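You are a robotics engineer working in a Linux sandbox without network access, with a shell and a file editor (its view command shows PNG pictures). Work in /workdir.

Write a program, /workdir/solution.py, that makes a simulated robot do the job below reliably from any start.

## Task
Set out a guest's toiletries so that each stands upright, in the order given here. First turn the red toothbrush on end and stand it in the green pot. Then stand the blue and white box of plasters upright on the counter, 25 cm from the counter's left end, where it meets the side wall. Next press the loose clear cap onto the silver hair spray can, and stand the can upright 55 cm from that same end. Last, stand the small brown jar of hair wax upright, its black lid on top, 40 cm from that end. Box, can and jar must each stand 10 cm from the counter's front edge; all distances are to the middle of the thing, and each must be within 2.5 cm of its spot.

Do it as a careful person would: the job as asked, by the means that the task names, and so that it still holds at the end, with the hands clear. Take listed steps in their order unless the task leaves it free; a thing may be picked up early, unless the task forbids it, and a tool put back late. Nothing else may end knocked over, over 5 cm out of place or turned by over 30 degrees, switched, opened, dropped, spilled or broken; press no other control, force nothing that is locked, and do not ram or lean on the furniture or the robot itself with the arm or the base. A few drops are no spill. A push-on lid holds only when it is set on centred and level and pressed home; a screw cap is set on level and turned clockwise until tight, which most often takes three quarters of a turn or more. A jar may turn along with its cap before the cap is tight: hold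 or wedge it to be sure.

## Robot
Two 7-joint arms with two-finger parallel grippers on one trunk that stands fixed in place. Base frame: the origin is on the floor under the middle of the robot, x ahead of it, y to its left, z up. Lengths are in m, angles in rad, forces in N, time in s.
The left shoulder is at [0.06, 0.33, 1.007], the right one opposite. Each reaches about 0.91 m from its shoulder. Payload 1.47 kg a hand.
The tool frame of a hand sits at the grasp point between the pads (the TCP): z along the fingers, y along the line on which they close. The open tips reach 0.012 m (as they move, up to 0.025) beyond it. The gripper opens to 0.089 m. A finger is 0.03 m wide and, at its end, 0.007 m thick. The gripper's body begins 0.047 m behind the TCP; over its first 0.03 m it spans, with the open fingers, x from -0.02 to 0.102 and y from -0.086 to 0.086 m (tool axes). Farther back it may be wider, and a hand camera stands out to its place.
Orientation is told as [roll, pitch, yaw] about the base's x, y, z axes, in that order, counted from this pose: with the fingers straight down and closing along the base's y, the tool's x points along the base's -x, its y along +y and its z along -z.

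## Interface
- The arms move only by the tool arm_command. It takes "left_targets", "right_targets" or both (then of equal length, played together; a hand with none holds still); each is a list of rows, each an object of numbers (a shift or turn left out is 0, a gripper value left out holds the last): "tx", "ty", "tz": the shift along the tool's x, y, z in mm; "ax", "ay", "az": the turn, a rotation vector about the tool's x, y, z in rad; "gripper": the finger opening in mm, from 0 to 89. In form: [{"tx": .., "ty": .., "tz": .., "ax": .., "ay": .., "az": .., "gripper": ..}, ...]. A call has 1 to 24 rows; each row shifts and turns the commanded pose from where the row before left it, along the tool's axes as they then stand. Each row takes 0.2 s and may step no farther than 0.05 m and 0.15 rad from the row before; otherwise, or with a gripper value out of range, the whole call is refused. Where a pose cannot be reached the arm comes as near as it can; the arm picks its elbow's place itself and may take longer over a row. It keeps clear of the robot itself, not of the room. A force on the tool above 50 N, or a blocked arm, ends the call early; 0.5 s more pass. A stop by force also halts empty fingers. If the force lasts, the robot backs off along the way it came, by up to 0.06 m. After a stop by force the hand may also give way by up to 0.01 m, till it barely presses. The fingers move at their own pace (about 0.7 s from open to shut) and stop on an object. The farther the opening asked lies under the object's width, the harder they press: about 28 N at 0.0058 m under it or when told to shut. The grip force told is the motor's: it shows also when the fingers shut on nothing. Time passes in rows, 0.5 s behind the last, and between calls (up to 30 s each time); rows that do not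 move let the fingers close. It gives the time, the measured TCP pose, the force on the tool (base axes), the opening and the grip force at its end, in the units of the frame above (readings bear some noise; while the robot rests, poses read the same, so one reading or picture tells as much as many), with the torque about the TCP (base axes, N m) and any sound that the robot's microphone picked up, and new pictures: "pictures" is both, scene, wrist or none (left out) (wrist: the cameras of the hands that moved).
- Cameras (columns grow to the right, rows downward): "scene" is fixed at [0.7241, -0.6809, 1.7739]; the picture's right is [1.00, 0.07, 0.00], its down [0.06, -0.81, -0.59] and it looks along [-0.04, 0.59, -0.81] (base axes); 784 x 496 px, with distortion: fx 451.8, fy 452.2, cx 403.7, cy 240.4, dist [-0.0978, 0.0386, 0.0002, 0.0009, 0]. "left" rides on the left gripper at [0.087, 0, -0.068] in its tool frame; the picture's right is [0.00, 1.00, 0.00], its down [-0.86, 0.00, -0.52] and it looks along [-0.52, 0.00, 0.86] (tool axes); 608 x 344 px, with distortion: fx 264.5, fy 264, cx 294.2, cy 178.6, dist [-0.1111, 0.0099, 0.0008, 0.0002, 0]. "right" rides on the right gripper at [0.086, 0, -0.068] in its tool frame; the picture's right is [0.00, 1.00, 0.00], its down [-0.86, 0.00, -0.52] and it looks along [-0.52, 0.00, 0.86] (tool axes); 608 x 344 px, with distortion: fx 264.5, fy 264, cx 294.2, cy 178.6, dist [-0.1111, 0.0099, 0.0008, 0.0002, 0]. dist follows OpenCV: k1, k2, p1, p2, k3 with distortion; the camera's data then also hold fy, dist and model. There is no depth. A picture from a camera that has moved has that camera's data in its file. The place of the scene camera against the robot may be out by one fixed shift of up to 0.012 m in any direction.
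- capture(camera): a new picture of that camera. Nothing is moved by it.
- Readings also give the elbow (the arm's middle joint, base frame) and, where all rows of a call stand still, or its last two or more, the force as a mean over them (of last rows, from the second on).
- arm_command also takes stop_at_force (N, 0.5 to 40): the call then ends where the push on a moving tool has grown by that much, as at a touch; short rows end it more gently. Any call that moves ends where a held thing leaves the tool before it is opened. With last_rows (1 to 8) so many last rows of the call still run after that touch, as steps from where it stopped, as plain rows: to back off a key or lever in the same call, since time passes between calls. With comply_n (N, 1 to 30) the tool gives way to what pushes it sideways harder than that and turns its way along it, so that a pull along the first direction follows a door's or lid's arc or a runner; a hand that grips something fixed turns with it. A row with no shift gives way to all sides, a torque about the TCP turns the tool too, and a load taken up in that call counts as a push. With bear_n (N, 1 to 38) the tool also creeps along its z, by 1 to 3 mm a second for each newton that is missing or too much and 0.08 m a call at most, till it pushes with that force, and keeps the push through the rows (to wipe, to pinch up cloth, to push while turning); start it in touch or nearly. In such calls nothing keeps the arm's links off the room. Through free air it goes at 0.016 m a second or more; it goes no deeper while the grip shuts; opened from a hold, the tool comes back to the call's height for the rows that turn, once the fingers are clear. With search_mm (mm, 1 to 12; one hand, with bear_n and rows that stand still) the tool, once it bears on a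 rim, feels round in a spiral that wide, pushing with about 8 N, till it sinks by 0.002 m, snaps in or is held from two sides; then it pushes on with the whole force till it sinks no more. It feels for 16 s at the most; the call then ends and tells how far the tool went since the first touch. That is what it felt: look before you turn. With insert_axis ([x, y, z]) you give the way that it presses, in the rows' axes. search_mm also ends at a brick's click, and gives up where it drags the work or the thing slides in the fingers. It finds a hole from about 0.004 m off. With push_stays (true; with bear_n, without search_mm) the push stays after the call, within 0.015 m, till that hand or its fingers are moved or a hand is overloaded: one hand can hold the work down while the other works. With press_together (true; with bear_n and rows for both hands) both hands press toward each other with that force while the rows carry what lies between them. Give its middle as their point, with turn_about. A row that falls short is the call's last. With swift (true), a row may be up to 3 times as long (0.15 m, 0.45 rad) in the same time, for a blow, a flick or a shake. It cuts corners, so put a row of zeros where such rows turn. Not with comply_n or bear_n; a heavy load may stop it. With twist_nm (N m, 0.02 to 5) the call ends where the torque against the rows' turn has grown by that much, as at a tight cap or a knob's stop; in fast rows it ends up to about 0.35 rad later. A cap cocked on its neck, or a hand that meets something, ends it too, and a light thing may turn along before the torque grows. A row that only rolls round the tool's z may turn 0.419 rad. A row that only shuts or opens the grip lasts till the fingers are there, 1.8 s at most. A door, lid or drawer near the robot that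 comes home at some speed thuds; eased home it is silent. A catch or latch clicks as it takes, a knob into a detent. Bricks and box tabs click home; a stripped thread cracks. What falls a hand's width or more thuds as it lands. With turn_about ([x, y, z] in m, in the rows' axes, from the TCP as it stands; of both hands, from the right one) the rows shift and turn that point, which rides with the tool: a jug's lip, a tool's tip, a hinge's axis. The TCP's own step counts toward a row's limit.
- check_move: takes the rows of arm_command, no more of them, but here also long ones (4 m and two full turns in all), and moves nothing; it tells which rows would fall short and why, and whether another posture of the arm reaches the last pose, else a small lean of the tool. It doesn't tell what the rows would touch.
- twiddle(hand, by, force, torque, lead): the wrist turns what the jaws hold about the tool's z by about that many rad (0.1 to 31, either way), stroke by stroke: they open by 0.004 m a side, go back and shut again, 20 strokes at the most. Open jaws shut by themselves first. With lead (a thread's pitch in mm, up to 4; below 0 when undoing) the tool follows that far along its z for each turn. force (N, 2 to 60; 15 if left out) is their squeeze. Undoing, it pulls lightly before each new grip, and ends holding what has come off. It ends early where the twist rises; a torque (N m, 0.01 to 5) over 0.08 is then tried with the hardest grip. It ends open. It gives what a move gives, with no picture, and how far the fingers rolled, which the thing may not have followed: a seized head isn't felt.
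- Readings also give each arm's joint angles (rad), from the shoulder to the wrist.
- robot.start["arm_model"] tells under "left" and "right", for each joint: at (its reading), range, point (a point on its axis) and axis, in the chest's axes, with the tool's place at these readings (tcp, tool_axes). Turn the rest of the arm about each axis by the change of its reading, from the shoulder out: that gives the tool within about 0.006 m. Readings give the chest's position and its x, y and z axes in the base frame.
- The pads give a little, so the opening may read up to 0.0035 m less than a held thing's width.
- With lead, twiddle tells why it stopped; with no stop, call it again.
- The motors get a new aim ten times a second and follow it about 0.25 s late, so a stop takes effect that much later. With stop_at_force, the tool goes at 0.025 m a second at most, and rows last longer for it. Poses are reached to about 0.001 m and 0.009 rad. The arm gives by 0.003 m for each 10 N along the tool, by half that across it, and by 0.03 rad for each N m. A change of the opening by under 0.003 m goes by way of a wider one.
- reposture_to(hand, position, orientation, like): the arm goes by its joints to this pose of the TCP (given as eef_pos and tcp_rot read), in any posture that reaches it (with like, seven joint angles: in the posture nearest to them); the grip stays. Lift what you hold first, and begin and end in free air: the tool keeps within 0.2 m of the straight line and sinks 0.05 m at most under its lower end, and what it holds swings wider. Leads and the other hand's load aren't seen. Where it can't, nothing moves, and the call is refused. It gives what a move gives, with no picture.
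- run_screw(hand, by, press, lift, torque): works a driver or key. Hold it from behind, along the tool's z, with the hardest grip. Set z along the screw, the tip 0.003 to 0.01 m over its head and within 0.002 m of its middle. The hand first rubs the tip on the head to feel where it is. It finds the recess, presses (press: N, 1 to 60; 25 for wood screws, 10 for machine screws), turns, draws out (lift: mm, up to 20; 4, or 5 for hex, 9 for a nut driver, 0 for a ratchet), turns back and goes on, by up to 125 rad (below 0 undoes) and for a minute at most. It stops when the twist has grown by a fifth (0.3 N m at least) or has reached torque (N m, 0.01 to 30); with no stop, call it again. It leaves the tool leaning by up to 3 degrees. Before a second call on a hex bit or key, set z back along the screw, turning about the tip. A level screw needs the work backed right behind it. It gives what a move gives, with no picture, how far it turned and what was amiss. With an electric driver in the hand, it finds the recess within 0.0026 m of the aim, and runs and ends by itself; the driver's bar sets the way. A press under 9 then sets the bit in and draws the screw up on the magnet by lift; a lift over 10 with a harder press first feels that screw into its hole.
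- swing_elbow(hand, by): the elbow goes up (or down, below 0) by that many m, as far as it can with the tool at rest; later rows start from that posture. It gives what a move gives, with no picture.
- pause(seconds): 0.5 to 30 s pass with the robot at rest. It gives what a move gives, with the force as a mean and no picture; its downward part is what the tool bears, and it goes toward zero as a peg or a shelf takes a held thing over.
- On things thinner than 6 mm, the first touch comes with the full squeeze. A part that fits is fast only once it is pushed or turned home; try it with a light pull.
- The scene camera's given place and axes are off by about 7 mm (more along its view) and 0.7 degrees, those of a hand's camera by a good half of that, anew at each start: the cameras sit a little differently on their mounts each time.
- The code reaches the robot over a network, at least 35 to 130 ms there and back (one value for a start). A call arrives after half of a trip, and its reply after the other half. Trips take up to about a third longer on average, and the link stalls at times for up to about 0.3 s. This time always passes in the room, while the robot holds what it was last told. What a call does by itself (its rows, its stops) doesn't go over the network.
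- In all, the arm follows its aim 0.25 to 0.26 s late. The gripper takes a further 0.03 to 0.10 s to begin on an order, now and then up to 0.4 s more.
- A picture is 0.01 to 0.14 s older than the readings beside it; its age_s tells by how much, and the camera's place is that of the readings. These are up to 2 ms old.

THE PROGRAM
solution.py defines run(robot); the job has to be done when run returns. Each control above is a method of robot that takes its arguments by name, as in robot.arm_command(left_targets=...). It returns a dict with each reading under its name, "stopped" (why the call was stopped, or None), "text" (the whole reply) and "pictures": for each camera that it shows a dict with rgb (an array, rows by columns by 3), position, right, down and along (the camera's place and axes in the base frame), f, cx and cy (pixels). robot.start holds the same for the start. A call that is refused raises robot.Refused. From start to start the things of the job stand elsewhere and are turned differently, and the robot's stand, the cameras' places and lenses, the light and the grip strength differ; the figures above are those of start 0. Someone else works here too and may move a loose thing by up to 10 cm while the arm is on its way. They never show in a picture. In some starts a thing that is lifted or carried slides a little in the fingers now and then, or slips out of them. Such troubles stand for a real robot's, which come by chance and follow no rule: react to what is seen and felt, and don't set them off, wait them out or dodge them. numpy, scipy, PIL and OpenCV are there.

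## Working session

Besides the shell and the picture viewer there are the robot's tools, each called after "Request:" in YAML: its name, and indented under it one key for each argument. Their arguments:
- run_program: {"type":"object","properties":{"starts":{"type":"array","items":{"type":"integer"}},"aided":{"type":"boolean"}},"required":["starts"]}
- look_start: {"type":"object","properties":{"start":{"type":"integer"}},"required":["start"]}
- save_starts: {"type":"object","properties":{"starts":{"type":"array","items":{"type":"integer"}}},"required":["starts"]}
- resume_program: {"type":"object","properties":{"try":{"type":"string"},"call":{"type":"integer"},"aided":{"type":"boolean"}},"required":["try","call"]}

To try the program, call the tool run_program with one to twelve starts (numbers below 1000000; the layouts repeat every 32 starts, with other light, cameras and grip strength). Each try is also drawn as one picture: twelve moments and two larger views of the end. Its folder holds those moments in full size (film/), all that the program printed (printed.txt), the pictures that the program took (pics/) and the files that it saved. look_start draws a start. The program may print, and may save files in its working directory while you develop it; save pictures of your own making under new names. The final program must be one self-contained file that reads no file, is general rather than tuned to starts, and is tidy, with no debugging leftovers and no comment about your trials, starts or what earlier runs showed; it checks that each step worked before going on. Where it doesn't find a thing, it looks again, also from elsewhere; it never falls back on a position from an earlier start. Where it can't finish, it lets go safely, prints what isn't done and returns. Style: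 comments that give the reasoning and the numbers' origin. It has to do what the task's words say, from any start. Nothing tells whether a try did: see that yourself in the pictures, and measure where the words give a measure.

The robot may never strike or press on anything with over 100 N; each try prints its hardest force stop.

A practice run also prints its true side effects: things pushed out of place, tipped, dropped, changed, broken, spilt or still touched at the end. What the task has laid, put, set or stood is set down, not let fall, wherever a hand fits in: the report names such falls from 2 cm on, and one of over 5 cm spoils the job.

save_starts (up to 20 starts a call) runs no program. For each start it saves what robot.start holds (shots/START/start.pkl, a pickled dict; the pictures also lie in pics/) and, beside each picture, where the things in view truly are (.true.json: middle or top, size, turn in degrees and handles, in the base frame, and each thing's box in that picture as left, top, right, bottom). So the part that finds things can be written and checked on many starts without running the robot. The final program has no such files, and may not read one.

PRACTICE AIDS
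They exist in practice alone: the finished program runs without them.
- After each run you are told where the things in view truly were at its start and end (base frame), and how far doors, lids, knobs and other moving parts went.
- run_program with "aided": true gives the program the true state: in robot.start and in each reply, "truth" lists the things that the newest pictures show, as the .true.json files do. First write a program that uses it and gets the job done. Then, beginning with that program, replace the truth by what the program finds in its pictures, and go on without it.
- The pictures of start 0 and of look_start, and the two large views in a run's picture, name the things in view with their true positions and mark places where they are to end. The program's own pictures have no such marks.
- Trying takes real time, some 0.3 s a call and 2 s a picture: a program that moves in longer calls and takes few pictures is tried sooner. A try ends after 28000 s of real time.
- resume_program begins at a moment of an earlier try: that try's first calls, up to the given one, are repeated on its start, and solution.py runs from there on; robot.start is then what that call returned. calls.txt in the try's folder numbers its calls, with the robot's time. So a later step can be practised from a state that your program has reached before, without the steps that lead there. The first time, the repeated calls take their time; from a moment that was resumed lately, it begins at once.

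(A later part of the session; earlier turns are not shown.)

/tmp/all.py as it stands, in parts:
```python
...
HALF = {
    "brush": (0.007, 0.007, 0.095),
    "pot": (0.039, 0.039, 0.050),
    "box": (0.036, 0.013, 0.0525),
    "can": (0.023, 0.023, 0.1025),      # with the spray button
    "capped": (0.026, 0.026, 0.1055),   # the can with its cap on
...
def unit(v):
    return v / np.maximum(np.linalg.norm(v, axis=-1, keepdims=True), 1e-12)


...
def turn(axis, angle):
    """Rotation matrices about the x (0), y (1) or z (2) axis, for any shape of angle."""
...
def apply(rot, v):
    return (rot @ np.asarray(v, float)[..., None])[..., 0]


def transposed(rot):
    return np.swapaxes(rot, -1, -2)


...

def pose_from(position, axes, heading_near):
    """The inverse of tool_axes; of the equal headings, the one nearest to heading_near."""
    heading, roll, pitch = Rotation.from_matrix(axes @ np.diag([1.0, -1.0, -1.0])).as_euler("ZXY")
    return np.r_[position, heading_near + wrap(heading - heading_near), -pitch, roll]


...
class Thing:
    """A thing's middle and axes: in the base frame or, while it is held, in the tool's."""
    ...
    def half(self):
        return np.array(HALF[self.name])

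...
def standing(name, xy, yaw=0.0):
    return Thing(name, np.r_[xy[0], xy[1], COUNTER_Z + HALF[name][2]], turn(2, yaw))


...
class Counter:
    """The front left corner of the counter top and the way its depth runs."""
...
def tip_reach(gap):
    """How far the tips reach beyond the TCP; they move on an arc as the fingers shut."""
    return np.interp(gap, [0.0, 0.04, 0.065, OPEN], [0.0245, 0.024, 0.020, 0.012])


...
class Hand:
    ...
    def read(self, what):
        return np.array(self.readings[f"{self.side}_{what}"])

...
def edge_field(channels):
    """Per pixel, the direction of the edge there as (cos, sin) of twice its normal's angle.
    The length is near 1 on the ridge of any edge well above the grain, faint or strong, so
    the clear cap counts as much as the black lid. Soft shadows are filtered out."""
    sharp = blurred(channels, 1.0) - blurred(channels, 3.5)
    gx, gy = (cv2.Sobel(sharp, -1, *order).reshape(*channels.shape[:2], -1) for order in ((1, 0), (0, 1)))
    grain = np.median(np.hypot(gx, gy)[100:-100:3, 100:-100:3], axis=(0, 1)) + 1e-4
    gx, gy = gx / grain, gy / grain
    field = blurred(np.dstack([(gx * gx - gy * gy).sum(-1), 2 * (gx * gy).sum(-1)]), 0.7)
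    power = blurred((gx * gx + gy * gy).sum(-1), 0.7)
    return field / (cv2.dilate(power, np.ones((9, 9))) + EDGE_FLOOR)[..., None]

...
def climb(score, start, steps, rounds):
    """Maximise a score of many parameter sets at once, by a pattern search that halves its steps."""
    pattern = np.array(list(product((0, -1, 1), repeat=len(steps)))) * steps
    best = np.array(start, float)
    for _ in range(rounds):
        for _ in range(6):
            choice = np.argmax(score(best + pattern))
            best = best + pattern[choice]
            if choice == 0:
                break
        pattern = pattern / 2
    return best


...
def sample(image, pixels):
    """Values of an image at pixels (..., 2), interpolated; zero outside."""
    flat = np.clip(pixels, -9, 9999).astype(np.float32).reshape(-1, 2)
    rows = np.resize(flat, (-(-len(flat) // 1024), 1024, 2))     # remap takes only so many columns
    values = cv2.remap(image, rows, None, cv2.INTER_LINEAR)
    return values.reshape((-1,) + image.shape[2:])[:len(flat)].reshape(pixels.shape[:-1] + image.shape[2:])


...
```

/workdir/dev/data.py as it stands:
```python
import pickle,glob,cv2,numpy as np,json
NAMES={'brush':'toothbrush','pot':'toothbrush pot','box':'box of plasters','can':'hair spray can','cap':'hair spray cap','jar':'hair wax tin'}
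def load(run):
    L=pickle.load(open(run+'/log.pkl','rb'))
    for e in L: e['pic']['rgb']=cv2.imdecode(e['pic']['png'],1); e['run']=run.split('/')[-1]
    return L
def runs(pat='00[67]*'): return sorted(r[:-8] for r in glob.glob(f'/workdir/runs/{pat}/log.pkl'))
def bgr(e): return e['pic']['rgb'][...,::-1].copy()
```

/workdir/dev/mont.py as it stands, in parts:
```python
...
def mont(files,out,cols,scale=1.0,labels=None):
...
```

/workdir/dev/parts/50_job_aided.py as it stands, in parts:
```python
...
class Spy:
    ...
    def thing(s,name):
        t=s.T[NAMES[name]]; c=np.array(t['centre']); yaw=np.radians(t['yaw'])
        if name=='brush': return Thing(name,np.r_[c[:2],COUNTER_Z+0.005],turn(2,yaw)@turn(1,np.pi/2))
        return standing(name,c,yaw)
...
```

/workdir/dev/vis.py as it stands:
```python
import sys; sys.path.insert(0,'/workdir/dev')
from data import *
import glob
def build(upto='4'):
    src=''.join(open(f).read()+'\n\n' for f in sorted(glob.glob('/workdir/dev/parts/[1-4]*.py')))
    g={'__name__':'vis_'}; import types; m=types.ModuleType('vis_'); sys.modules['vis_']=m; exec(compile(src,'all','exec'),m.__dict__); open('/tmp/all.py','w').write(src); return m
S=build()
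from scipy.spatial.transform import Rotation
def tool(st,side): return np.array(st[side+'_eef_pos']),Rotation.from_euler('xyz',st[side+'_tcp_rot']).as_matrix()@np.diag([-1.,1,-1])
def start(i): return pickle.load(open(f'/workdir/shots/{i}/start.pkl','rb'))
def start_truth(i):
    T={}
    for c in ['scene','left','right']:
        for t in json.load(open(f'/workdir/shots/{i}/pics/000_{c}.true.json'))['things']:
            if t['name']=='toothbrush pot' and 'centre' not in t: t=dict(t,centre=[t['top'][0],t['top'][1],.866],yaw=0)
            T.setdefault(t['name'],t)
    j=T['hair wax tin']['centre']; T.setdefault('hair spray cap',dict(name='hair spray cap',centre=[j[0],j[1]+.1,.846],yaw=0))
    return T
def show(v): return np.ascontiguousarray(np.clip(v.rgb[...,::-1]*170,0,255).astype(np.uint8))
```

```bash
cd /workdir/dev; cat > parts/40_view.py <<'E'
# ---------------------------------------------------------------------------
# Pictures: edges and colours, and each camera's true place on its hand
# ---------------------------------------------------------------------------

CANVAS = (760, 420)     # holds a hand camera's picture once its distortion is taken out
EDGE_FLOOR = 10.0       # an edge counts half where its slope, squared, is so many times the grain's


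def blurred(image, sigma):
    return cv2.GaussianBlur(image, (0, 0), sigma)


def edge_field(level, tints):
    """Per pixel, the direction of the edge there as (cos, sin) of twice its normal's angle.
    The length is near 1 on the ridge of any edge well above the grain, faint or strong, so
    the clear cap counts as much as the black lid. Soft shadows are filtered out."""
    # Tints are grainier than the level of brightness and get more blur.
    sharp = np.dstack([blurred(level, 1.0) - blurred(level, 3.5), blurred(tints, 1.6) - blurred(tints, 6.0)])
    gx, gy = cv2.Sobel(sharp, -1, 1, 0), cv2.Sobel(sharp, -1, 0, 1)
    grain = np.median(np.hypot(gx[90:-130:3, 150:-150:3], gy[90:-130:3, 150:-150:3]), axis=(0, 1)) + 1e-4
    gx, gy = gx / grain, gy / grain
    xx, yy, xy = (blurred(cv2.transform(product_, np.ones((1, 3))), 0.7) for product_ in (gx * gx, gy * gy, gx * gy))
    return np.dstack([xx - yy, 2 * xy]) / (cv2.dilate(xx + yy, np.ones((9, 9))) + EDGE_FLOOR)[..., None]


def sample(image, pixels):
    """Values of an image at pixels (..., 2), interpolated; zero outside."""
    flat = np.clip(pixels, -9, 9999).astype(np.float32).reshape(-1, 2)
    rows = np.zeros((len(flat) // 1024 + 1, 1024, 2), np.float32)     # remap takes only so many columns
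    rows.reshape(-1, 2)[:len(flat)] = flat
    values = cv2.remap(image, rows, None, cv2.INTER_LINEAR)
    return values.reshape((-1,) + image.shape[2:])[:len(flat)].reshape(pixels.shape[:-1] + image.shape[2:])


def edge_support(field, begin, end):
    """How well the field's edges run along short pieces of line given in pixels (1 at best)."""
    dx, dy = np.moveaxis(end - begin, -1, 0)
    values = sample(field, (begin + end) / 2)
    return (values[..., 0] * (dy * dy - dx * dx) - values[..., 1] * 2 * dx * dy) / (dx * dx + dy * dy + 1e-9)


def climb(score, start, steps, rounds):
    """Maximise a score of many parameter sets at once, by a pattern search that halves its steps."""
    pattern = np.array(list(product((0, -1, 1), repeat=len(steps)))) * steps
    best = np.array(start, float)
    for _ in range(rounds):
        for _ in range(6):
            choice = np.argmax(score(best + pattern))
            best = best + pattern[choice]
            if choice == 0:
                break
        pattern = pattern / 2
    return best


def lattice(*ranges):
    return np.stack(np.meshgrid(*ranges, indexing="ij"), -1).reshape(-1, len(ranges))


class View:
    """A hand camera's picture, undistorted, with the camera's place and the hand's."""

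    def __init__(self, picture, tool, gap, mount=np.zeros(4)):
        self.tool, self.gap, self.focal = tool, gap, float(picture["f"])
        self.position, self.axes = picture["position"], np.array([picture[k] for k in ("right", "down", "along")]).T
        self.position, self.axes = self.remounted(mount)
        lens = np.array([[picture["f"], 0, picture["cx"]], [0, picture["fy"], picture["cy"]], [0, 0, 1]])
        ideal = np.array([[self.focal, 0, CANVAS[0] / 2], [0, self.focal, CANVAS[1] / 2], [0, 0, 1]])
        u, v = cv2.initUndistortRectifyMap(lens, np.array(picture["dist"]), None, ideal, CANVAS, cv2.CV_32FC1)
        height, width = picture["rgb"].shape[:2]
        inside = (u > 2) & (u < width - 3) & (v > 2) & (v < height - 3)
        rgb = cv2.remap(picture["rgb"].astype(np.float32), u, v, cv2.INTER_CUBIC, borderMode=cv2.BORDER_REFLECT)
        # The counter is the largest pale surface in view: its colour is taken as grey of level 1.
        pixels = rgb[inside][::7]
        pale = pixels[pixels.sum(1) > np.percentile(pixels.sum(1), 45)]
        self.rgb = np.maximum(rgb, 0) / np.median(pale, axis=0)
        red, green, blue = np.moveaxis(self.rgb, -1, 0)
        self.level = (red + green + blue) / 3
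        tints = np.dstack([red - green, (red + green) / 2 - blue])
        self.edges = edge_field(self.level, tints) * inside[..., None]
        self.redness, self.yellowness = np.moveaxis(blurred(tints, 1.2), -1, 0) / (blurred(self.level, 1.2) + 0.05)
        self.shown = inside.astype(np.float32)
        for side in (-1, 1):
            # Each finger hides a block, and its knuckle a wider one behind it.
            for thickness, front, back in ((0.010, 0.001, 0.045), (0.024, 0.042, 0.060)):
                corners = lattice((-0.016, 0.016), side * (gap / 2 + np.array([0, thickness])),
                                  tip_reach(gap) - np.array([front, back]))
                hull = cv2.convexHull(self.project(tool[0] + corners @ tool[1].T).astype(np.int32))
                cv2.fillConvexPoly(self.shown, hull, 0)
        self.shown = cv2.erode(self.shown, np.ones((5, 5)))

    def remounted(self, mounts):
        """The camera's position and axes for mounts (..., 4): a shift in the tool frame and
        a turn about the line of sight to the TCP."""
        position, axes = self.tool
        spin = Rotation.from_rotvec(mounts[..., 3:] * unit(position - self.position)).as_matrix()
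        return self.position + mounts[..., :3] @ axes.T, spin @ self.axes

    def pixels(self, local):
        """Pixels of points (..., 3) in the camera's frame; those behind it land outside the picture."""
        return local[..., :2] / np.maximum(local[..., 2:], 1e-4) * self.focal + np.float32(CANVAS) / 2

    def project(self, points):
        return self.pixels((points - self.position) @ self.axes)


def calibrated(view):
    """The camera's mount, from the outline of the open fingers against a pale ground.
    The given place is off by some 4 mm, which is too much for setting on the cap."""
    inner, pieces = view.gap / 2, []
    # The outline's straight edges in the tool frame, measured in the hand cameras' pictures:
    # the finger's back in two steps, its end, the pad's end and the pad's far edge.
    for begin, end in (((0.015, inner + 0.0070, 0.010), (0.015, inner + 0.0070, -0.005)),
                       ((0.015, inner + 0.0081, -0.010), (0.015, inner + 0.0081, -0.026)),
                       ((0.015, inner + 0.002, 0.0091), (0.015, inner + 0.006, 0.0091)),
                       ((0.012, inner, 0.0097), (-0.011, inner, 0.0097)),
                       ((-0.0145, inner, 0.008), (-0.0145, inner, -0.015))):
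        for side in (-1, 1):
            pieces.append(np.linspace(begin, end, 9) * [1, side, 1])
    points = view.tool[0] + np.concatenate(pieces) @ view.tool[1].T
    # Only edges with a black side count.
    field = view.edges * (cv2.erode(view.level, np.ones((7, 7))) < 0.3)[..., None]

    def score(mounts, field):
        positions, axes = view.remounted(mounts)
        pixels = view.pixels((points - positions[:, None]) @ axes).reshape(len(mounts), len(pieces), -1, 2)
        return edge_support(field, pixels[:, :, :-1], pixels[:, :, 1:]).mean((1, 2))

    mounts = lattice(*[np.arange(-0.0135, 0.014, 0.0015)] * 3, [0.0])
    mount = mounts[np.argmax(score(mounts, blurred(field, 2.0)))]
    field = blurred(field, 1.0)
    mount = climb(lambda mounts: score(mounts, field), mount, [0.001, 0.001, 0.001, 0.008], 5)
    return mount, score(mount[None], field)[0]
E
cat > parts/41_shapes.py <<'E'
# ---------------------------------------------------------------------------
# Finding things: their outlines and colours are tried at many places in the pictures
# ---------------------------------------------------------------------------

def outline(name, profile, sides=20, clear=False):
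    """The edges of a thing that is round (or, with 4 sides, the box), from its profile of
    (height over its foot, radius). Each row holds an edge piece's two ends, the normals of
    the two faces that meet there, and whether it shows when none, one or both face the camera."""
    angles = (np.arange(sides) + 0.5) * 2 * np.pi / sides
    section = np.c_[np.cos(angles), np.sin(angles)]
    if sides == 4:
        section = np.sign(section) * HALF[name][:2]
    rings = np.array([np.c_[section * radius, np.full(sides, z - HALF[name][2])] for z, radius in profile])
    ahead = np.roll(rings, -1, 1)
    normals = unit(np.cross(ahead[1:] - rings[:-1], rings[1:] - ahead[:-1]))
    middles = (rings[1:] + rings[:-1] + ahead[1:] + ahead[:-1]) / 4
    rows = []
    for i, k in product(range(len(profile) - 1), range(sides)):
        joins = [(rings[i + 1, k], (i, k - 1))] + ([(ahead[i, k], (i - 1, k))] if i else [])
        for end, other in joins:
            bend = normals[i, k] @ normals[other]
            bulges = normals[i, k] @ (middles[other] - middles[i, k]) < -1e-9
            sharp = bend < 0.8
            shows = (sharp and clear, bulges, sharp)
            ends = np.linspace(rings[i, k], end, int(np.linalg.norm(end - rings[i, k]) / 0.013) + 2)
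            if any(shows):
                rows += [(a, b, normals[i, k], normals[other], shows) for a, b in zip(ends[:-1], ends[1:])]
    return np.array(rows, np.float32)


CAN_BODY = [(0, 0), (0, 0.023), (0.150, 0.023)]
OUTLINES = {
    "pot": outline("pot", [(0, 0), (0, 0.036), (0.1, 0.039), (0.1, 0.036), (0.09, 0.0357)]),
    "box": outline("box", [(0, 0), (0, 1), (0.105, 1), (0.105, 0)], sides=4),
    "jar": outline("jar", [(0, 0), (0, 0.026), (0.056, 0.026), (0.056, 0.028), (0.072, 0.028), (0.072, 0)]),
    "cap": outline("cap", [(0, 0), (0, 0.026), (0.06, 0.026), (0.06, 0)], clear=True),
    "can": outline("can", CAN_BODY + [(0.165, 0.0215), (0.178, 0.016), (0.183, 0.013), (0.188, 0.013), (0.188, 0.008), (0.204, 0.008), (0.204, 0)]),
    "capped": outline("capped", CAN_BODY + [(0.151, 0.026), (0.211, 0.026), (0.211, 0)]),
    "brush": outline("brush", [(0, 0), (0, 0.005), (0.02, 0.007), (0.1, 0.006), (0.12, 0.004), (0.16, 0.004), (0.19, 0.006), (0.19, 0)], sides=12),
}


def visible_edges(view, edges, centres, axes):
    """For a thing at many places: which place each visible edge piece belongs to, and its ends in pixels."""
    turned = (view.axes.T @ axes).astype(np.float32)
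    shifted = ((centres - view.position) @ view.axes).astype(np.float32)
    eye = -apply(transposed(turned), shifted).astype(np.float32)
    facing = sum((eye @ edges[:, k].T > (edges[:, 0] * edges[:, k]).sum(1)).astype(np.int8) for k in (2, 3))
    place, piece = np.nonzero(edges[np.arange(len(edges)), 4, facing])
    ends = view.pixels(edges[piece, :2] @ transposed(turned[place]) + shifted[place, None])
    return place, ends[:, 0], ends[:, 1]
E
cat >> vis.py <<'E'
def thing_of(name,T):
    t=T[NAMES['can' if name=='capped' else name]]; c=np.array(t['centre']); yaw=np.radians(t.get('yaw',0))
    if name=='brush': return S.Thing(name,np.r_[c[:2],S.COUNTER_Z+0.005],S.turn(2,yaw)@S.turn(1,np.pi/2))
    return S.standing(name,c,yaw)
def views(run):
    L=load(run); mounts={}
    for e in L:
        if e['cam']=='scene': continue
        a=(e['pic'],tool(e['state'],e['cam']),e['state'][e['cam']+'_finger_gap'])
        if e['cam'] not in mounts: mounts[e['cam']]=S.calibrated(S.View(*a))[0]
        e['args']=a+(mounts[e['cam']],)
    return [e for e in L if 'args' in e]
def draw(v,th,im,z=1,col=(0,0,255),off=(0,0)):
    _,a,b=S.visible_edges(v,S.OUTLINES[th.name],th.centre[None],th.axes[None])
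    for p in (a+b)/2:
        if np.abs(p).max()<3000: cv2.circle(im,tuple(np.round((p-off+.5)*z-.5).astype(int)),1,col,-1)
def crop(v,th,size=380,gain=170):
    _,a,b=S.visible_edges(v,S.OUTLINES[th.name],th.centre[None],th.axes[None]); lo,hi=a.min(0),a.max(0); w=int((hi-lo).max()+24); o=np.round((lo+hi)/2-w/2)
    z=size/w; im=cv2.warpAffine(np.clip(v.rgb[...,::-1]*gain,0,255).astype(np.uint8),np.array([[z,0,(.5-o[0])*z-.5],[0,z,(.5-o[1])*z-.5]]),(size,size),flags=cv2.INTER_CUBIC); draw(v,th,im,z,off=o); return im
E
python3 - <<'E'
from vis import *; from mont import mont
out=[]
for r in ['007_start34','007_start39']:
    L=views('/workdir/runs/'+r)
    for n,k,name in [('survey',1,'can'),('carried cap',0,'can'),('after can',0,'capped'),('hover cap',0,'cap'),('hover jar',0,'jar'),('hover box',0,'box'),('hover brush',0,'brush'),('survey',2,'pot')]:
        e=[e for e in L if e['note']==n][k]; v=S.View(*e['args']); out.append(crop(v,thing_of(name,e['truth'])))
mont(out,'m1.png',4)
E
```

```text
(no output)
```

View /workdir/dev/m1.png

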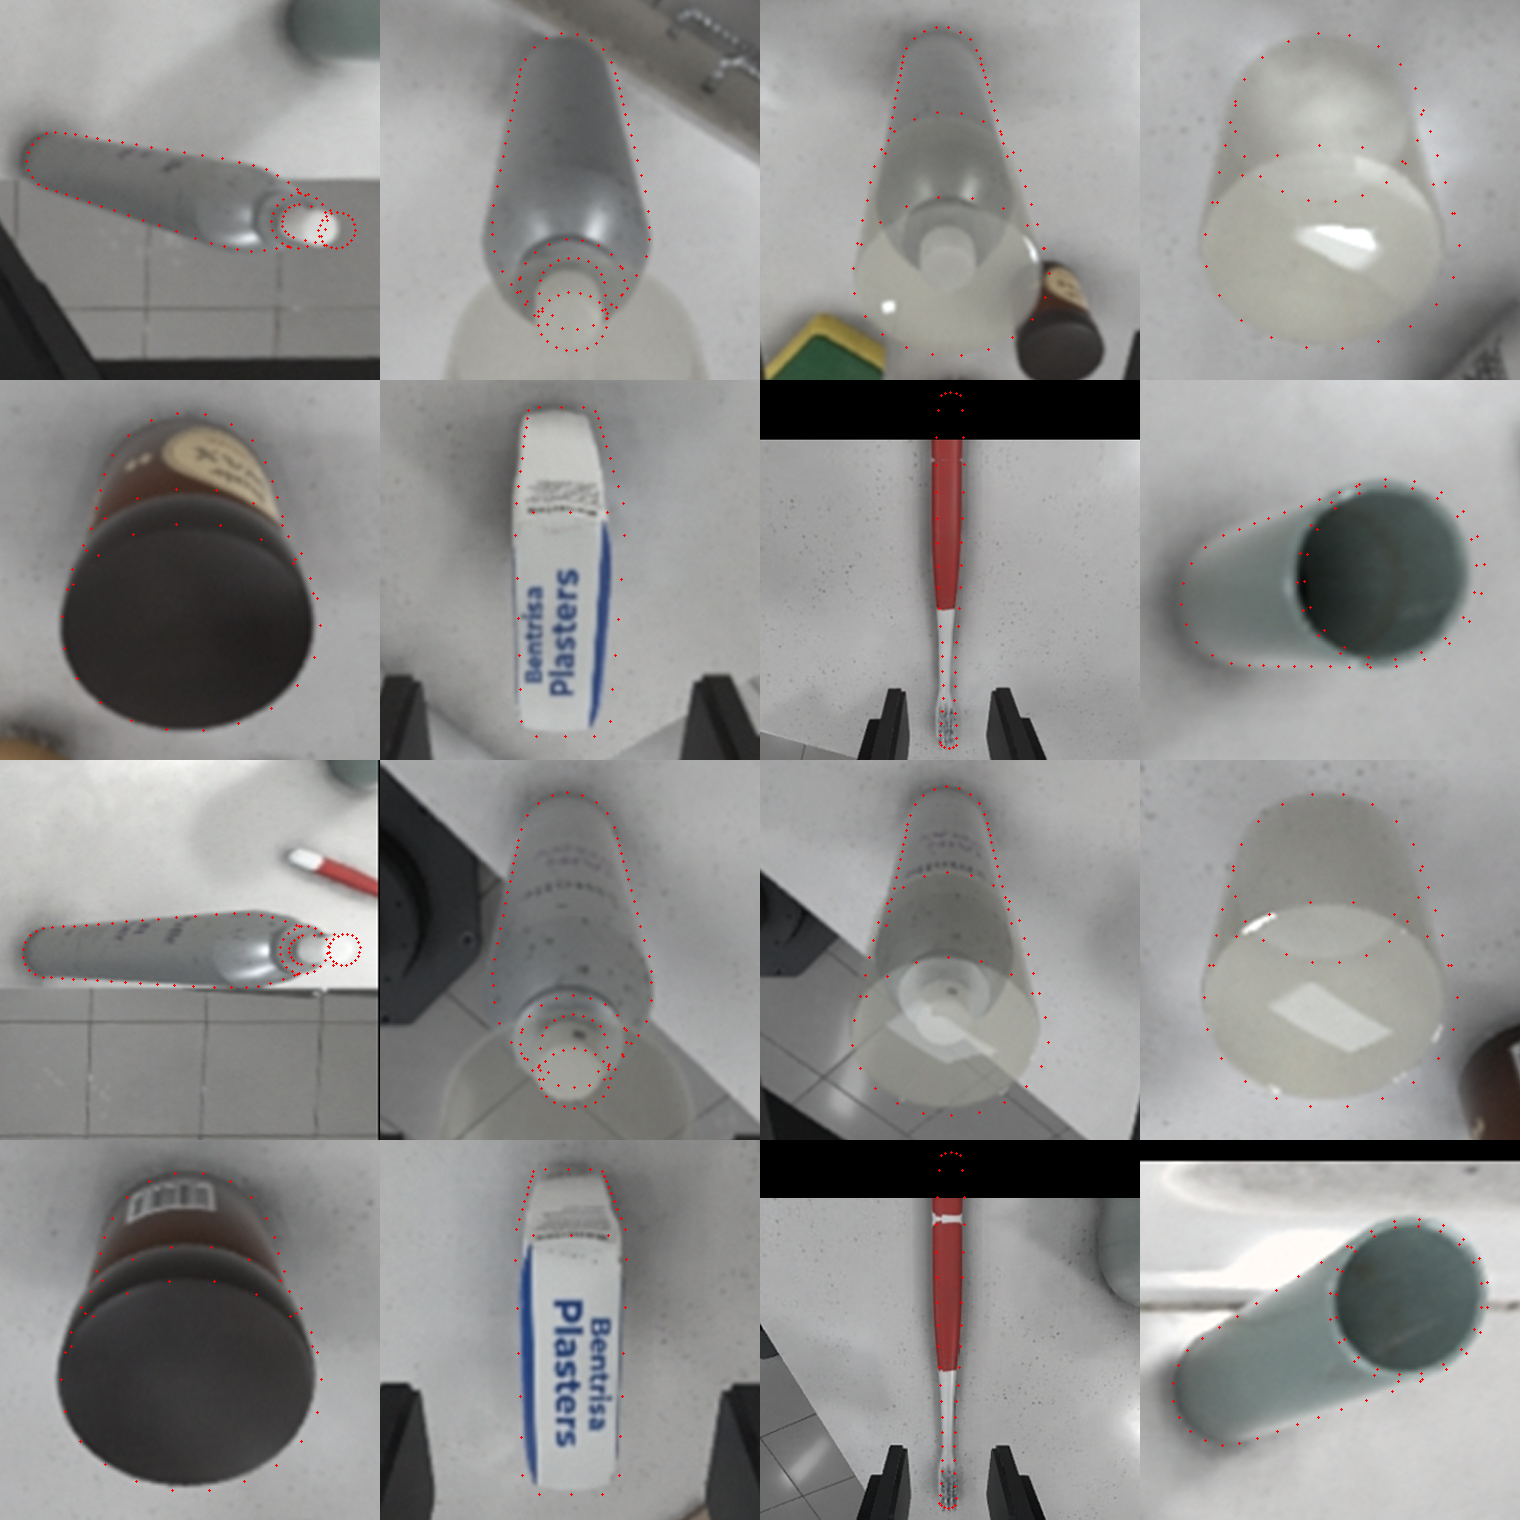

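```bash
cd /workdir/dev; cat > mkset.py <<'E'
# all hand views with calibrated mounts and the things that stand at rest in them
from vis import *
out=[]
for i in range(32):
    st=start(i); T=start_truth(i)
    for side in('left','right'):
        a=(st['pictures'][side],tool(st,side),st[side+'_finger_gap']); m,s=S.calibrated(S.View(*a))
        p=dict(a[0]); p['png']=cv2.imencode('.png',p.pop('rgb'))[1]
        out.append(dict(run=f'shot{i}',note='start',cam=side,args=(p,)+a[1:]+(m,),truth=T,cal=s,rest=list(NAMES),held=None))
print('cal',np.round(np.sort([o['cal'] for o in out]),2)[[0,1,2,32,-1]])
for r in runs('0*'):
    try: L=views(r)
    except Exception as ex: print(r,ex); continue
    last=L[0]['truth']
    for e in L:
        if not e['note']: continue
        p=dict(e['args'][0]); p.pop('rgb'); n=e['note'].split()
        held=n[1] if n[0] in('lifted','carried') else 'cap' if n[0] in('on','pressed') else None
        rest=[k for k in NAMES if NAMES[k] in e['fresh'] and k!=held]
        T=e['truth']; capped=NAMES['cap'] in T and abs(T[NAMES['cap']]['centre'][2]-.997)<.002 and held!='cap'
        if capped or held=='can':
            rest=[k for k in rest if k not in('can','cap')]+(['capped'] if held!='can' and 'can' in rest else [])
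            if held=='can': held='capped'
        if 'brush' in rest and T[NAMES['brush']]['centre'][2]>.83: rest.remove('brush')
        rest=[k for k in rest if k=='brush' or abs(T[NAMES['can' if k=='capped' else k]].get('tilt',0))<3]
        out.append(dict(run=e['run'],note=e['note'],cam=e['cam'],args=(p,)+e['args'][1:],truth=T,rest=rest,held=held))
pickle.dump(out,open('set.pkl','wb')); print(len(out))
E
python3 mkset.py; cat >> vis.py <<'E'
def dataset(): return pickle.load(open('/workdir/dev/set.pkl','rb'))
def view(e):
    p=dict(e['args'][0]); p['rgb']=cv2.imdecode(p['png'],1); return S.View(p,*e['args'][1:])
def truth_counter(T): c=T['short counter']['top']; return S.Counter(np.array([c[0]-0.385,c[1]+0.31]),0.0)
E
cat > t_prof.py <<'E'
from vis import *
D=[e for e in dataset() if e['note']!='start']
H={'can':.21,'jar':.08,'cap':.065,'pot':.11}; acc={}
for e in D:
    v=None
    for n in H:
        if n not in e['rest']: continue
        th=thing_of(n,e['truth']); v=v or view(e)
        px=v.project(th.centre)
        if not(80<px[0]<680 and 60<px[1]<330) or np.linalg.norm(th.centre-v.position)>(0.42 if n=='pot' else 0.36): continue
        def sc(x):
            pl,a,b=S.visible_edges(v,S.OUTLINES[n],th.centre+np.c_[x,0*x[:,0]],np.tile(np.eye(3),(len(x),1,1))); return np.bincount(pl,S.edge_support(v.edges,a,b),len(x))
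        c=th.centre+np.r_[S.climb(sc,[0,0],[.0005]*2,2),0]; c[2]=S.COUNTER_Z
        zs=np.arange(-.004,H[n],.0005); rs=np.arange(0.002,.044,.0005); Z,R=np.meshgrid(zs,rs,indexing='ij')
        d=v.position-c; phi=np.arctan2(d[1],d[0]); rho=np.hypot(d[0],d[1])
        def P(a,z): return c+np.stack([R*np.cos(a),R*np.sin(a),z+0*a],-1)
        def sup(a,b): a=v.project(a); b=v.project(b); return S.edge_support(v.edges*v.shown[...,None],a,b)
        ring=np.mean([sup(P(phi+a-.05,Z),P(phi+a+.05,Z)) for a in np.arange(-1.4,1.41,.35)],0)
        far=np.mean([sup(P(phi+a-.05,Z),P(phi+a+.05,Z)) for a in np.pi+np.arange(-1.4,1.41,.35)],0)
        al=np.arccos(np.clip(R/rho,-1,1)); side=np.mean([sup(P(phi+s*al,Z-.001),P(phi+s*al,Z+.001)) for s in(-1,1)],0)
        acc.setdefault(n,[]).append([ring,far,side])
from scipy.ndimage import maximum_filter
out=[]
for n in H:
    A=np.mean(acc[n],0); print(n,len(acc[n]))
    for nm,M in (('near',A[0]),('far',A[1]),('both',(A[0]+A[1])/2)):
        pk=np.argwhere((M==maximum_filter(M,7))&(M>.15)); pk=sorted(pk,key=lambda p:-M[tuple(p)])[:7]
        print('  ',nm,[(round(-4+p[0]*.5,1),round(2+p[1]*.5,1),round(M[tuple(p)],2)) for p in np.array(pk).tolist()] if pk else '')
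    print('   side',[(round(-4+k*.5),2+.5*int(np.argmax(A[2][k]))) for k in range(12,A.shape[1],16)])
    im=np.hstack(list(A))[::-1]; im=cv2.resize(np.clip(im*400,0,255).astype(np.uint8),None,fx=2,fy=2); out.append(np.pad(im,((860-len(im),0),(0,6)),constant_values=80))
cv2.imwrite('m1.png',np.hstack(out))
E
python3 t_prof.py | sed 's/np.float32//g'
```

```text
cal [0.38 0.46 0.46 0.53 0.61]
/workdir/runs/003_start0 'pic'
/workdir/runs/004_start0 'pic'
/workdir/runs/005_start4 'pic'
278
can 29
   near [(14.0, 22.5, np.float64(0.34)), (17.0, 23.0, np.float64(0.33)), (192.5, 7.5, np.float64(0.28)), (148.5, 23.5, np.float64(0.27)), (165.0, 23.0, np.float64(0.25)), (189.0, 13.5, np.float64(0.23)), (112.5, 23.5, np.float64(0.23))]
   far [(203.5, 7.5, np.float64(0.25)), (189.0, 13.5, np.float64(0.2)), (171.5, 21.5, np.float64(0.2)), (177.5, 19.5, np.float64(0.2)), (162.0, 24.0, np.float64(0.18)), (193.5, 8.0, np.float64(0.15))]
   both [(189.0, 13.5, np.float64(0.22)), (203.5, 7.5, np.float64(0.21)), (193.0, 8.0, np.float64(0.21)), (165.0, 23.0, np.float64(0.21)), (199.5, 8.0, np.float64(0.17)), (18.0, 23.0, np.float64(0.16)), (13.5, 22.5, np.float64(0.16))]
   side [(2, 22.5), (10, 22.5), (18, 23.0), (26, 23.0), (34, 23.0), (42, 23.0), (50, 23.0), (58, 23.0), (66, 23.0), (74, 23.0), (82, 23.0), (90, 23.0), (98, 23.0), (106, 23.0), (114, 23.0), (122, 23.0), (130, 23.0), (138, 23.0), (146, 23.0), (154, 23.0), (162, 23.0), (170, 22.5), (178, 22.5), (186, 13.0), (194, 7.5), (202, 7.5)]
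jar 56
   near [(56.0, 27.5, np.float64(0.52)), (1.5, 26.0, np.float64(0.36)), (72.0, 27.5, np.float64(0.32)), (9.0, 26.0, np.float64(0.32)), (68.0, 28.0, np.float64(0.3)), (33.5, 26.5, np.float64(0.28)), (26.5, 26.5, np.float64(0.23))]
   far [(71.0, 27.5, np.float64(0.59))]
   both [(71.5, 27.5, np.float64(0.45)), (57.0, 28.0, np.float64(0.27)), (1.0, 26.0, np.float64(0.17))]
   side [(2, 26.0), (10, 26.0), (18, 26.0), (26, 26.0), (34, 26.0), (42, 26.0), (50, 27.0), (58, 27.5), (66, 28.0), (74, 27.5)]
cap 29
   near [(59.5, 25.0, np.float64(0.29)), (-0.5, 25.5, np.float64(0.29)), (51.5, 26.0, np.float64(0.15)), (38.0, 26.0, np.float64(0.15))]
   far [(60.0, 23.5, np.float64(0.41))]
   both [(59.0, 24.5, np.float64(0.33)), (-0.5, 25.5, np.float64(0.21))]
   side [(2, 25.0), (10, 25.5), (18, 25.5), (26, 25.5), (34, 25.5), (42, 25.5), (50, 25.5), (58, 25.5)]
pot 16
   near [(99.5, 35.0, np.float64(0.39)), (103.5, 35.5, np.float64(0.34)), (8.0, 36.5, np.float64(0.34)), (-0.5, 35.5, np.float64(0.31)), (98.5, 39.5, np.float64(0.16)), (51.0, 39.0, np.float64(0.16)), (54.5, 40.0, np.float64(0.15))]
   far [(99.5, 39.0, np.float64(0.32)), (103.5, 34.0, np.float64(0.26)), (91.5, 41.5, np.float64(0.19)), (95.5, 36.0, np.float64(0.19))]
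   both [(99.5, 35.0, np.float64(0.3)), (103.0, 35.0, np.float64(0.29)), (99.0, 39.5, np.float64(0.24)), (-0.5, 35.5, np.float64(0.21)), (5.0, 35.0, np.float64(0.2)), (14.0, 37.5, np.float64(0.18))]
   side [(2, 36.0), (10, 37.0), (18, 37.0), (26, 37.5), (34, 37.5), (42, 37.5), (50, 35.0), (58, 37.5), (66, 37.5), (74, 34.0), (82, 38.0), (90, 38.5), (98, 34.0), (106, 34.5)]
```

```bash
cd /workdir/dev; cat > t_col.py <<'E'
from vis import *
import matplotlib; matplotlib.use('Agg'); import matplotlib.pyplot as plt
D=dataset(); A={}
rng=np.random.default_rng(0)
parts={'pot':('pot',0.01,0.09,.02),'jar':('jar',0.008,0.03,.015),'lid':('jar',0.066,0.07,.018),'cap':('cap',.01,.055,.015),'can':('can',.02,.15,.012),'button':('can',.198,.202,.003),'box':('box',.005,.1,.008),'grip':('brush',.03,.09,.002),'neck':('brush',.11,.15,.001)}
for e in D[::2]:
    v=view(e); ch=np.dstack([v.level,v.redness,v.yellowness,v.shown]).astype(np.float32)
    for k,(n,z0,z1,r) in parts.items():
        if n not in e['rest']: continue
        th=thing_of(n,e['truth']); p=np.c_[rng.uniform(-r,r,(12,2)),rng.uniform(z0,z1,12)-th.half[2]]
        s=S.sample(ch,v.project(th.centre+p@th.axes.T)); A.setdefault(k,[]).append(s[s[:,3]>.99])
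    c=truth_counter(e['truth']); p=np.array([np.r_[c.place(rng.uniform(0.01,.26),rng.uniform(0.01,1)),.816] for _ in range(30)])
    s=S.sample(ch,v.project(p)); A.setdefault('counter',[]).append(s[s[:,3]>.99])
for k in A:
    a=np.concatenate(A[k]); print(k,len(a),*[nm+' '+str(np.round(np.percentile(a[:,i],[5,25,50,75,95]),3).tolist()) for i,nm in enumerate(['L','R','Y'])])
E
python3 t_col.py 2>&1 | sed -E 's/([0-9]\.[0-9]{3})[0-9]+/\1/g'
```

```text
Traceback (most recent call last):
  File "/workdir/dev/t_col.py", line 2, in <module>
    import matplotlib; matplotlib.use('Agg'); import matplotlib.pyplot as plt
    ^^^^^^^^^^^^^^^^^
ModuleNotFoundError: No module named 'matplotlib'
```

```bash
cd /workdir/dev; sed -i '/matplotlib/d' t_col.py; python3 t_col.py 2>&1 | sed -E 's/([0-9]\.[0-9]{3})[0-9]+/\1/g'
```

```text
pot 629 L [0.191, 0.563, 0.66, 0.728, 0.824] R [-0.119, -0.103, -0.094, -0.084, -0.037] Y [-0.038, -0.024, -0.014, -0.004, 0.04]
jar 965 L [0.245, 0.29, 0.333, 0.431, 0.874] R [0.015, 0.044, 0.104, 0.194, 0.349] Y [0.007, 0.038, 0.129, 0.27, 0.336]
lid 943 L [0.232, 0.311, 0.339, 0.375, 0.563] R [0.001, 0.032, 0.045, 0.053, 0.068] Y [-0.01, 0.022, 0.036, 0.047, 0.059]
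cap 694 L [0.85, 0.94, 0.977, 1.019, 1.085] R [-0.008, -0.0, 0.003, 0.006, 0.011] Y [0.026, 0.045, 0.055, 0.064, 0.074]
can 633 L [0.58, 0.649, 0.697, 0.757, 0.842] R [-0.031, -0.015, -0.01, -0.005, 0.007] Y [-0.031, -0.011, -0.0, 0.009, 0.022]
button 492 L [0.802, 1.08, 1.222, 1.302, 1.456] R [-0.022, -0.011, -0.008, -0.005, -0.001] Y [-0.011, 0.005, 0.01, 0.022, 0.038]
box 895 L [0.627, 0.885, 1.008, 1.105, 1.261] R [-0.104, -0.054, -0.021, -0.009, 0.008] Y [-0.213, -0.11, -0.021, 0.0, 0.022]
grip 584 L [0.419, 0.5, 0.554, 0.621, 0.747] R [0.315, 0.649, 0.751, 0.823, 0.894] Y [0.162, 0.337, 0.39, 0.43, 0.467]
neck 611 L [0.748, 1.058, 1.152, 1.273, 1.364] R [-0.021, -0.013, -0.01, -0.008, -0.004] Y [-0.024, -0.012, -0.006, -0.002, 0.005]
counter 2165 L [0.555, 0.919, 1.023, 1.137, 1.323] R [-0.037, -0.007, -0.002, 0.002, 0.012] Y [-0.023, -0.004, 0.002, 0.009, 0.033]
```

```bash
cd /workdir/dev; python3 - <<'E'
s=open('parts/41_shapes.py').read()
s=s[:s.index('CAN_BODY =')]+'''# The profiles were measured in the hand cameras' pictures. The can's dome ends in a collar and the button.
OUTLINES = {
    "pot": outline("pot", [(0, 0), (0, 0.036), (0.0995, 0.039), (0.0995, 0.035), (0.09, 0.035)]),
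    "box": outline("box", [(0, 0), (0, 0.97), (0.1045, 0.97), (0.1045, 0)], sides=4),
    "jar": outline("jar", [(0, 0), (0.001, 0.026), (0.056, 0.026), (0.056, 0.0278), (0.0715, 0.0278), (0.0715, 0)]),
    "cap": outline("cap", [(0, 0), (0, 0.0256), (0.0593, 0.025), (0.0593, 0)], clear=True),
    "can": outline("can", [(0, 0), (0, 0.023), (0.165, 0.023), (0.175, 0.020), (0.184, 0.0135), (0.189, 0.0135),
                           (0.189, 0.0076), (0.2035, 0.0076), (0.2035, 0)]),
    "capped": outline("capped", [(0, 0), (0, 0.023), (0.151, 0.023), (0.151, 0.0256), (0.2103, 0.025), (0.2103, 0)]),
    "brush": outline("brush", [(0.003, 0.004), (0.025, 0.0068), (0.07, 0.0072), (0.1, 0.0052), (0.14, 0.0035),
                               (0.16, 0.0055), (0.186, 0.0055)], sides=12),
}

# Colours as ranges of level, redness and yellowness, with the counter as (1, 0, 0).
COLOURS = {
    "red": ((0.2, 0.40, 0.1), (1.2, 2.0, 1.0)),
    "green": ((0.05, -0.25, -0.07), (1.1, -0.045, 0.08)),
    "blue": ((0.2, -0.8, -1.5), (1.4, 0.0, -0.07)),
    "brown": ((0.05, 0.06, 0.04), (1.0, 0.6, 0.5)),
    "black": ((0.05, -0.02, -0.03), (0.55, 0.12, 0.10)),
    "silver": ((0.35, -0.045, -0.05), (0.92, 0.025, 0.04)),
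    "white": ((0.8, -0.05, -0.07), (3.0, 0.03, 0.09)),
    "clear": ((0.4, -0.025, 0.025), (1.7, 0.035, 0.11)),
}


def patch(name, colour, share, low, high, radius):
    """Points within a thing, between two heights, of which a share should show in a colour."""
    along = np.linspace(low, high, 12) - HALF[name][2]
    around = np.arange(12) * 2.4       # the golden angle spreads them evenly
    points = np.c_[np.cos(around), np.sin(around), along] * [radius, min(radius, HALF[name][1]), 1]
    return colour, share, points.astype(np.float32)


PATCHES = {
    "pot": [patch("pot", "green", 0.8, 0.01, 0.09, 0.028)],
    "box": [patch("box", "blue", 0.15, 0.005, 0.1, 0.03), patch("box", "white", 0.2, 0.03, 0.1, 0.03)],
    "jar": [patch("jar", "black", 0.8, 0.062, 0.07, 0.02)],
    "cap": [patch("cap", "clear", 0.75, 0.01, 0.055, 0.018)],
    "can": [patch("can", "silver", 0.7, 0.02, 0.16, 0.014), patch("can", "white", 0.5, 0.196, 0.203, 0.004)],
    "capped": [patch("capped", "silver", 0.6, 0.01, 0.11, 0.014), patch("capped", "clear", 0.3, 0.19, 0.21, 0.02)],
    "brush": [patch("brush", "red", 0.75, 0.028, 0.092, 0.002), patch("brush", "white", 0.4, 0.11, 0.15, 0.001)],
}


def in_camera(view, centres, axes):
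    return ((centres - view.position) @ view.axes).astype(np.float32), (view.axes.T @ axes).astype(np.float32)


def visible_edges(view, edges, centres, axes):
    """For a thing at many places: the place of each edge piece that shows, and its ends in pixels."""
    centres, axes = in_camera(view, centres, axes)
    eye = -(centres[:, None] @ axes)[:, 0]
    facing = sum((eye @ edges[:, k].T > (edges[:, 0] * edges[:, k]).sum(1)).astype(np.int8) for k in (2, 3))
    place, piece = np.nonzero(edges[np.arange(len(edges)), 4, facing])
    ends = view.pixels(edges[piece, :2] @ transposed(axes[place]) + centres[place, None])
    return place, ends[:, 0], ends[:, 1]


def edge_score(views, name, centres, axes, blur):
    """The share of the outline that the pictures bear out, and the share of it in view."""
    support, seen, whole = np.zeros((3, len(centres)))
    for view in views:
        place, begin, end = visible_edges(view, OUTLINES[name], centres, axes)
        # Pieces seen end on have no direction and count less.
        weight = np.minimum(np.hypot(*(end - begin).T) / 5, 1)
        shown = weight * sample(view.shown, (begin + end) / 2)
        support += np.bincount(place, shown * edge_support(view.field(blur), begin, end), len(centres))
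        seen += np.bincount(place, shown, len(centres))
        whole += np.bincount(place, weight, len(centres)) / len(views)
    # A scrap of outline proves little: it counts as if half of a whole one were in view.
    return support / np.maximum(seen, 0.5 * whole + 1e-6), seen / (whole + 1e-6)


def colour_score(views, name, centres, axes):
    """1 where all of a thing's patches that are in view show their colours, down to 0."""
    score, any_seen = np.ones(len(centres)), np.zeros(len(centres), bool)
    local = [in_camera(view, centres, axes) for view in views]
    for colour, share, points in PATCHES[name]:
        hits, seen = sum(sample(view.colour(colour), view.pixels(points @ transposed(turned) + shifted[:, None])).sum(1)
                         for view, (shifted, turned) in zip(views, local)).T
        score *= np.minimum((hits + 0.5 * share) / (share * (seen + 0.5)), 1)
        any_seen |= seen > 3
    return score * any_seen


def search(views, thing, plane, moves, steps):
    """The best fit of a thing after one of many moves (two shifts and a turn) in a plane, whose
    axes are given. The moves lie on a lattice with the given steps. Returns the thing and its score."""
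    def placed(moves):
        return thing.centre + moves[:, :2] @ plane[:, :2].T, plane @ turn(2, moves[:, 2]) @ (plane.T @ thing.axes)

    def edges(moves, blur):
        return edge_score(views, thing.name, *placed(moves), blur)[0]

    def colours(moves):
        return np.concatenate([colour_score(views, thing.name, *placed(moves[k:k + 20000]))
                               for k in range(0, len(moves), 20000)])

    # Colour is cheap and thins the field; blurred edges thin it further.
    colour = colours(moves)
    kept = np.argsort(-colour)[:int(np.clip((colour > 0.6 * colour.max()).sum(), 50, 3000))]
    moves = moves[kept[np.argsort(-edges(moves[kept], 3.0) * colour[kept])[:60]]]
    free = np.flatnonzero(steps)
    moves = (moves[:, None] + lattice(*[[-step / 3, 0, step / 3] if step else [0] for step in steps])).reshape(-1, 3)
    rough = edges(moves, 1.5) * colours(moves)
    fits = []
    for _ in range(3):
        start = moves[np.argmax(rough)]
        rough[np.all(np.abs(moves - start) <= steps, axis=1)] = -1
        move = start + climb(lambda x: edges(start + x @ np.eye(3)[free], 0.6), np.zeros(len(free)),
                             np.divide(steps, 8)[free], 3) @ np.eye(3)[free]
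        fits.append((edges(move[None], 0.6)[0] * colours(move[None])[0], move))
    score, move = max(fits, key=lambda fit: fit[0])
    centres, axes = placed(move[None])
    return Thing(thing.name, centres[0], axes[0]), score
'''
open('parts/41_shapes.py','w').write(s)
s=open('parts/40_view.py').read()
s=s.replace('''        self.shown = cv2.erode(self.shown, np.ones((5, 5)))
''','''        self.shown = cv2.erode(self.shown, np.ones((5, 5)))
        self.made = {}

    def field(self, blur):
        if blur not in self.made:
            self.made[blur] = blurred(self.edges, blur)
        return self.made[blur]

    def colour(self, name):
        """Per pixel: whether it shows the colour, and whether it shows the room at all."""
        if name not in self.made:
            hits = cv2.inRange(self.colours, *COLOURS[name]) / np.float32(255)
            self.made[name] = np.dstack([hits * self.shown, self.shown])
        return self.made[name]
''')
s=s.replace('''        self.redness, self.yellowness = np.moveaxis(blurred(tints, 1.2), -1, 0) / (blurred(self.level, 1.2) + 0.05)
''','''        level = blurred(self.level, 1.0)[..., None]
        self.colours = np.dstack([level, blurred(tints, 1.0) / (level + 0.05)])
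''')
open('parts/40_view.py','w').write(s)
E
cat > t_find.py <<'E'
from vis import *
import time,sys
D=dataset(); names=sys.argv[1].split(','); R={}
def glob_search(vs,n,c,excl=None):
    base=S.Thing(n,np.r_[0,0,S.COUNTER_Z+0.005],S.turn(1,np.pi/2)) if n=='brush' else S.standing(n,[0,0])
    st=[.009,.009,{'brush':np.pi/14,'box':np.pi/10}.get(n,0)]
    m=S.lattice(c.corner[0]+np.arange(0,.4,.009),c.corner[1]-np.arange(0.01,1.1,.009),np.arange(0,np.pi*(2 if n=='brush' else 1),st[2]) if st[2] else [0])
    if excl is not None: m=m[np.linalg.norm(m[:,:2]-excl,axis=1)>.045]
    return S.search(vs,base,np.eye(3),m,np.array(st))
bad=[]
for k,e in enumerate(D):
    if k%int(sys.argv[2]): continue
    v=view(e); c=truth_counter(e['truth'])
    for n in names:
        if n not in e['rest']: continue
        th=thing_of(n,e['truth']); es,vis=S.edge_score([v],n,th.centre[None],th.axes[None],.6)
        if vis[0]<.7: continue
        t=time.time(); f,s=glob_search([v],n,c); t=time.time()-t; err=np.linalg.norm(f.centre-th.centre)*1000
        s2=glob_search([v],n,c,th.centre[:2])[1]; col=S.colour_score([v],n,th.centre[None],th.axes[None])[0]
        R.setdefault(n,[]).append((err,s,s2,col,t,np.linalg.norm(th.centre-v.position)))
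        if err>8 or s<s2*1.3: print(k,e['run'],e['note'],n,'err %.1f s %.2f false %.2f col %.2f vis %.2f d %.2f'%(err,s,s2,col,vis[0],R[n][-1][-1]))
for n in R:
    a=np.array(R[n]); ok=a[:,0]<8; p=lambda x,q:np.round(np.percentile(x,q),2).tolist()
    print(n,len(a),'ok',ok.sum(),'err',p(a[ok,0],[50,90,100]),'near',p(a[ok&(a[:,5]<.3),0],[50,90,100]) if (ok&(a[:,5]<.3)).any() else '','score',p(a[ok,1],[0,10,50]),'false',p(a[:,2],[50,90,100]),'t',p(a[:,4],50))
E
(python3 t_find.py can,cap,capped 3 > /tmp/a.txt 2>&1 &  python3 t_find.py pot,jar,box,brush 5 > /tmp/b.txt 2>&1; wait); cat /tmp/a.txt /tmp/b.txt
```

```text
9 shot4 start can err 2.1 s 0.30 false 0.25 col 1.00 vis 0.93 d 0.42
42 shot21 start cap err 122.3 s 0.18 false 0.18 col 0.83 vis 1.00 d 0.49
51 shot25 start can err 0.7 s 0.26 false 0.21 col 1.00 vis 1.00 d 0.44
57 shot28 start cap err 13.8 s 0.11 false 0.07 col 1.00 vis 0.74 d 0.60
63 shot31 start can err 10.3 s 0.37 false 0.23 col 1.00 vis 0.77 d 0.42
108 006_start24 pressed can err 298.6 s 0.12 false 0.12 col 0.47 vis 1.00 d 0.19
132 007_start33 after brush can err 328.3 s 0.24 false 0.24 col 0.00 vis 0.77 d 0.45
192 007_start35 carried box cap err 3.6 s 0.31 false 0.25 col 1.00 vis 1.00 d 0.22
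240 007_start39 pressed can err 53.3 s 0.10 false 0.10 col 0.36 vis 1.00 d 0.19
cap 35 ok 33 err [2.38, 4.31, 5.86] near [1.84, 3.09, 3.58] score [0.21, 0.31, 0.34] false [0.14, 0.18, 0.27] t 0.09
can 33 ok 29 err [2.0, 3.57, 5.15] near [1.93, 3.79, 5.15] score [0.23, 0.26, 0.34] false [0.17, 0.24, 0.26] t 0.26
capped 3 ok 3 err [1.66, 2.52, 2.74] near [1.66, 2.52, 2.74] score [0.35, 0.35, 0.36] false [0.2, 0.21, 0.21] t 0.23
0 shot0 start brush err 632.3 s 0.06 false 0.06 col 1.00 vis 1.00 d 0.62
5 shot2 start box err 8.7 s 0.34 false 0.23 col 1.00 vis 0.82 d 0.70
5 shot2 start brush err 139.0 s 0.50 false 0.50 col 0.63 vis 1.00 d 0.53
10 shot5 start brush err 191.5 s 0.37 false 0.37 col 1.00 vis 1.00 d 0.74
20 shot10 start brush err 2.9 s 0.52 false 0.46 col 1.00 vis 1.00 d 0.50
25 shot12 start brush err 369.1 s 0.42 false 0.42 col 1.00 vis 1.00 d 0.55
35 shot17 start brush err 2.5 s 0.45 false 0.41 col 1.00 vis 1.00 d 0.54
40 shot20 start brush err 322.6 s 0.44 false 0.44 col 1.00 vis 1.00 d 0.61
45 shot22 start brush err 7.4 s 0.48 false 0.37 col 1.00 vis 1.00 d 0.49
55 shot27 start box err 2.2 s 0.34 false 0.26 col 1.00 vis 0.94 d 0.74
55 shot27 start brush err 4.5 s 0.48 false 0.44 col 1.00 vis 1.00 d 0.52
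60 shot30 start brush err 8.0 s 0.46 false 0.40 col 1.00 vis 1.00 d 0.64
65 006_start0 survey brush err 3.4 s 0.41 false 0.41 col 1.00 vis 1.00 d 0.61
70 006_start0 after brush pot err 9.6 s 0.16 false 0.14 col 1.00 vis 0.72 d 0.18
105 006_start24 lifted cap box err 67.2 s 0.04 false 0.04 col 0.08 vis 0.73 d 0.28
110 006_start24 carried can box err 6.1 s 0.36 false 0.28 col 0.65 vis 1.00 d 0.42
125 007_start33 survey jar err 387.5 s 0.35 false 0.35 col 0.04 vis 1.00 d 0.57
155 007_start34 survey brush err 416.9 s 0.44 false 0.44 col 0.55 vis 1.00 d 0.64
160 007_start34 after brush box err 227.4 s 0.25 false 0.25 col 1.00 vis 1.00 d 0.78
165 007_start34 after box box err 61.5 s 0.22 false 0.22 col 1.00 vis 1.00 d 0.20
170 007_start34 on can jar err 387.6 s 0.07 false 0.07 col 0.04 vis 1.00 d 0.38
185 007_start35 around brush brush err 52.1 s 0.47 false 0.47 col 1.00 vis 0.78 d 0.10
190 007_start35 around box box err 43.2 s 0.21 false 0.16 col 0.04 vis 1.00 d 0.14
200 007_start35 lifted can box err 333.2 s 0.33 false 0.33 col 0.04 vis 1.00 d 0.34
210 007_start38 survey pot err 5.8 s 0.17 false 0.13 col 0.66 vis 1.00 d 0.51
210 007_start38 survey brush err 6.6 s 0.52 false 0.46 col 1.00 vis 1.00 d 0.56
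225 007_start39 hover brush brush err 1.9 s 0.60 false 0.60 col 1.00 vis 0.89 d 0.16
jar 26 ok 24 err [2.42, 4.0, 5.85] near [1.43, 1.82, 1.95] score [0.4, 0.43, 0.47] false [0.07, 0.19, 0.37] t 0.09
box 23 ok 17 err [2.95, 4.77, 7.47] near [2.42, 2.49, 2.51] score [0.28, 0.33, 0.37] false [0.21, 0.28, 0.33] t 0.45
brush 21 ok 13 err [3.43, 6.53, 7.37] near [1.75, 1.83, 1.85] score [0.41, 0.46, 0.5] false [0.41, 0.47, 0.6] t 0.91
pot 15 ok 14 err [3.66, 5.8, 7.43] near  score [0.08, 0.22, 0.4] false [0.1, 0.15, 0.16] t 0.12
```

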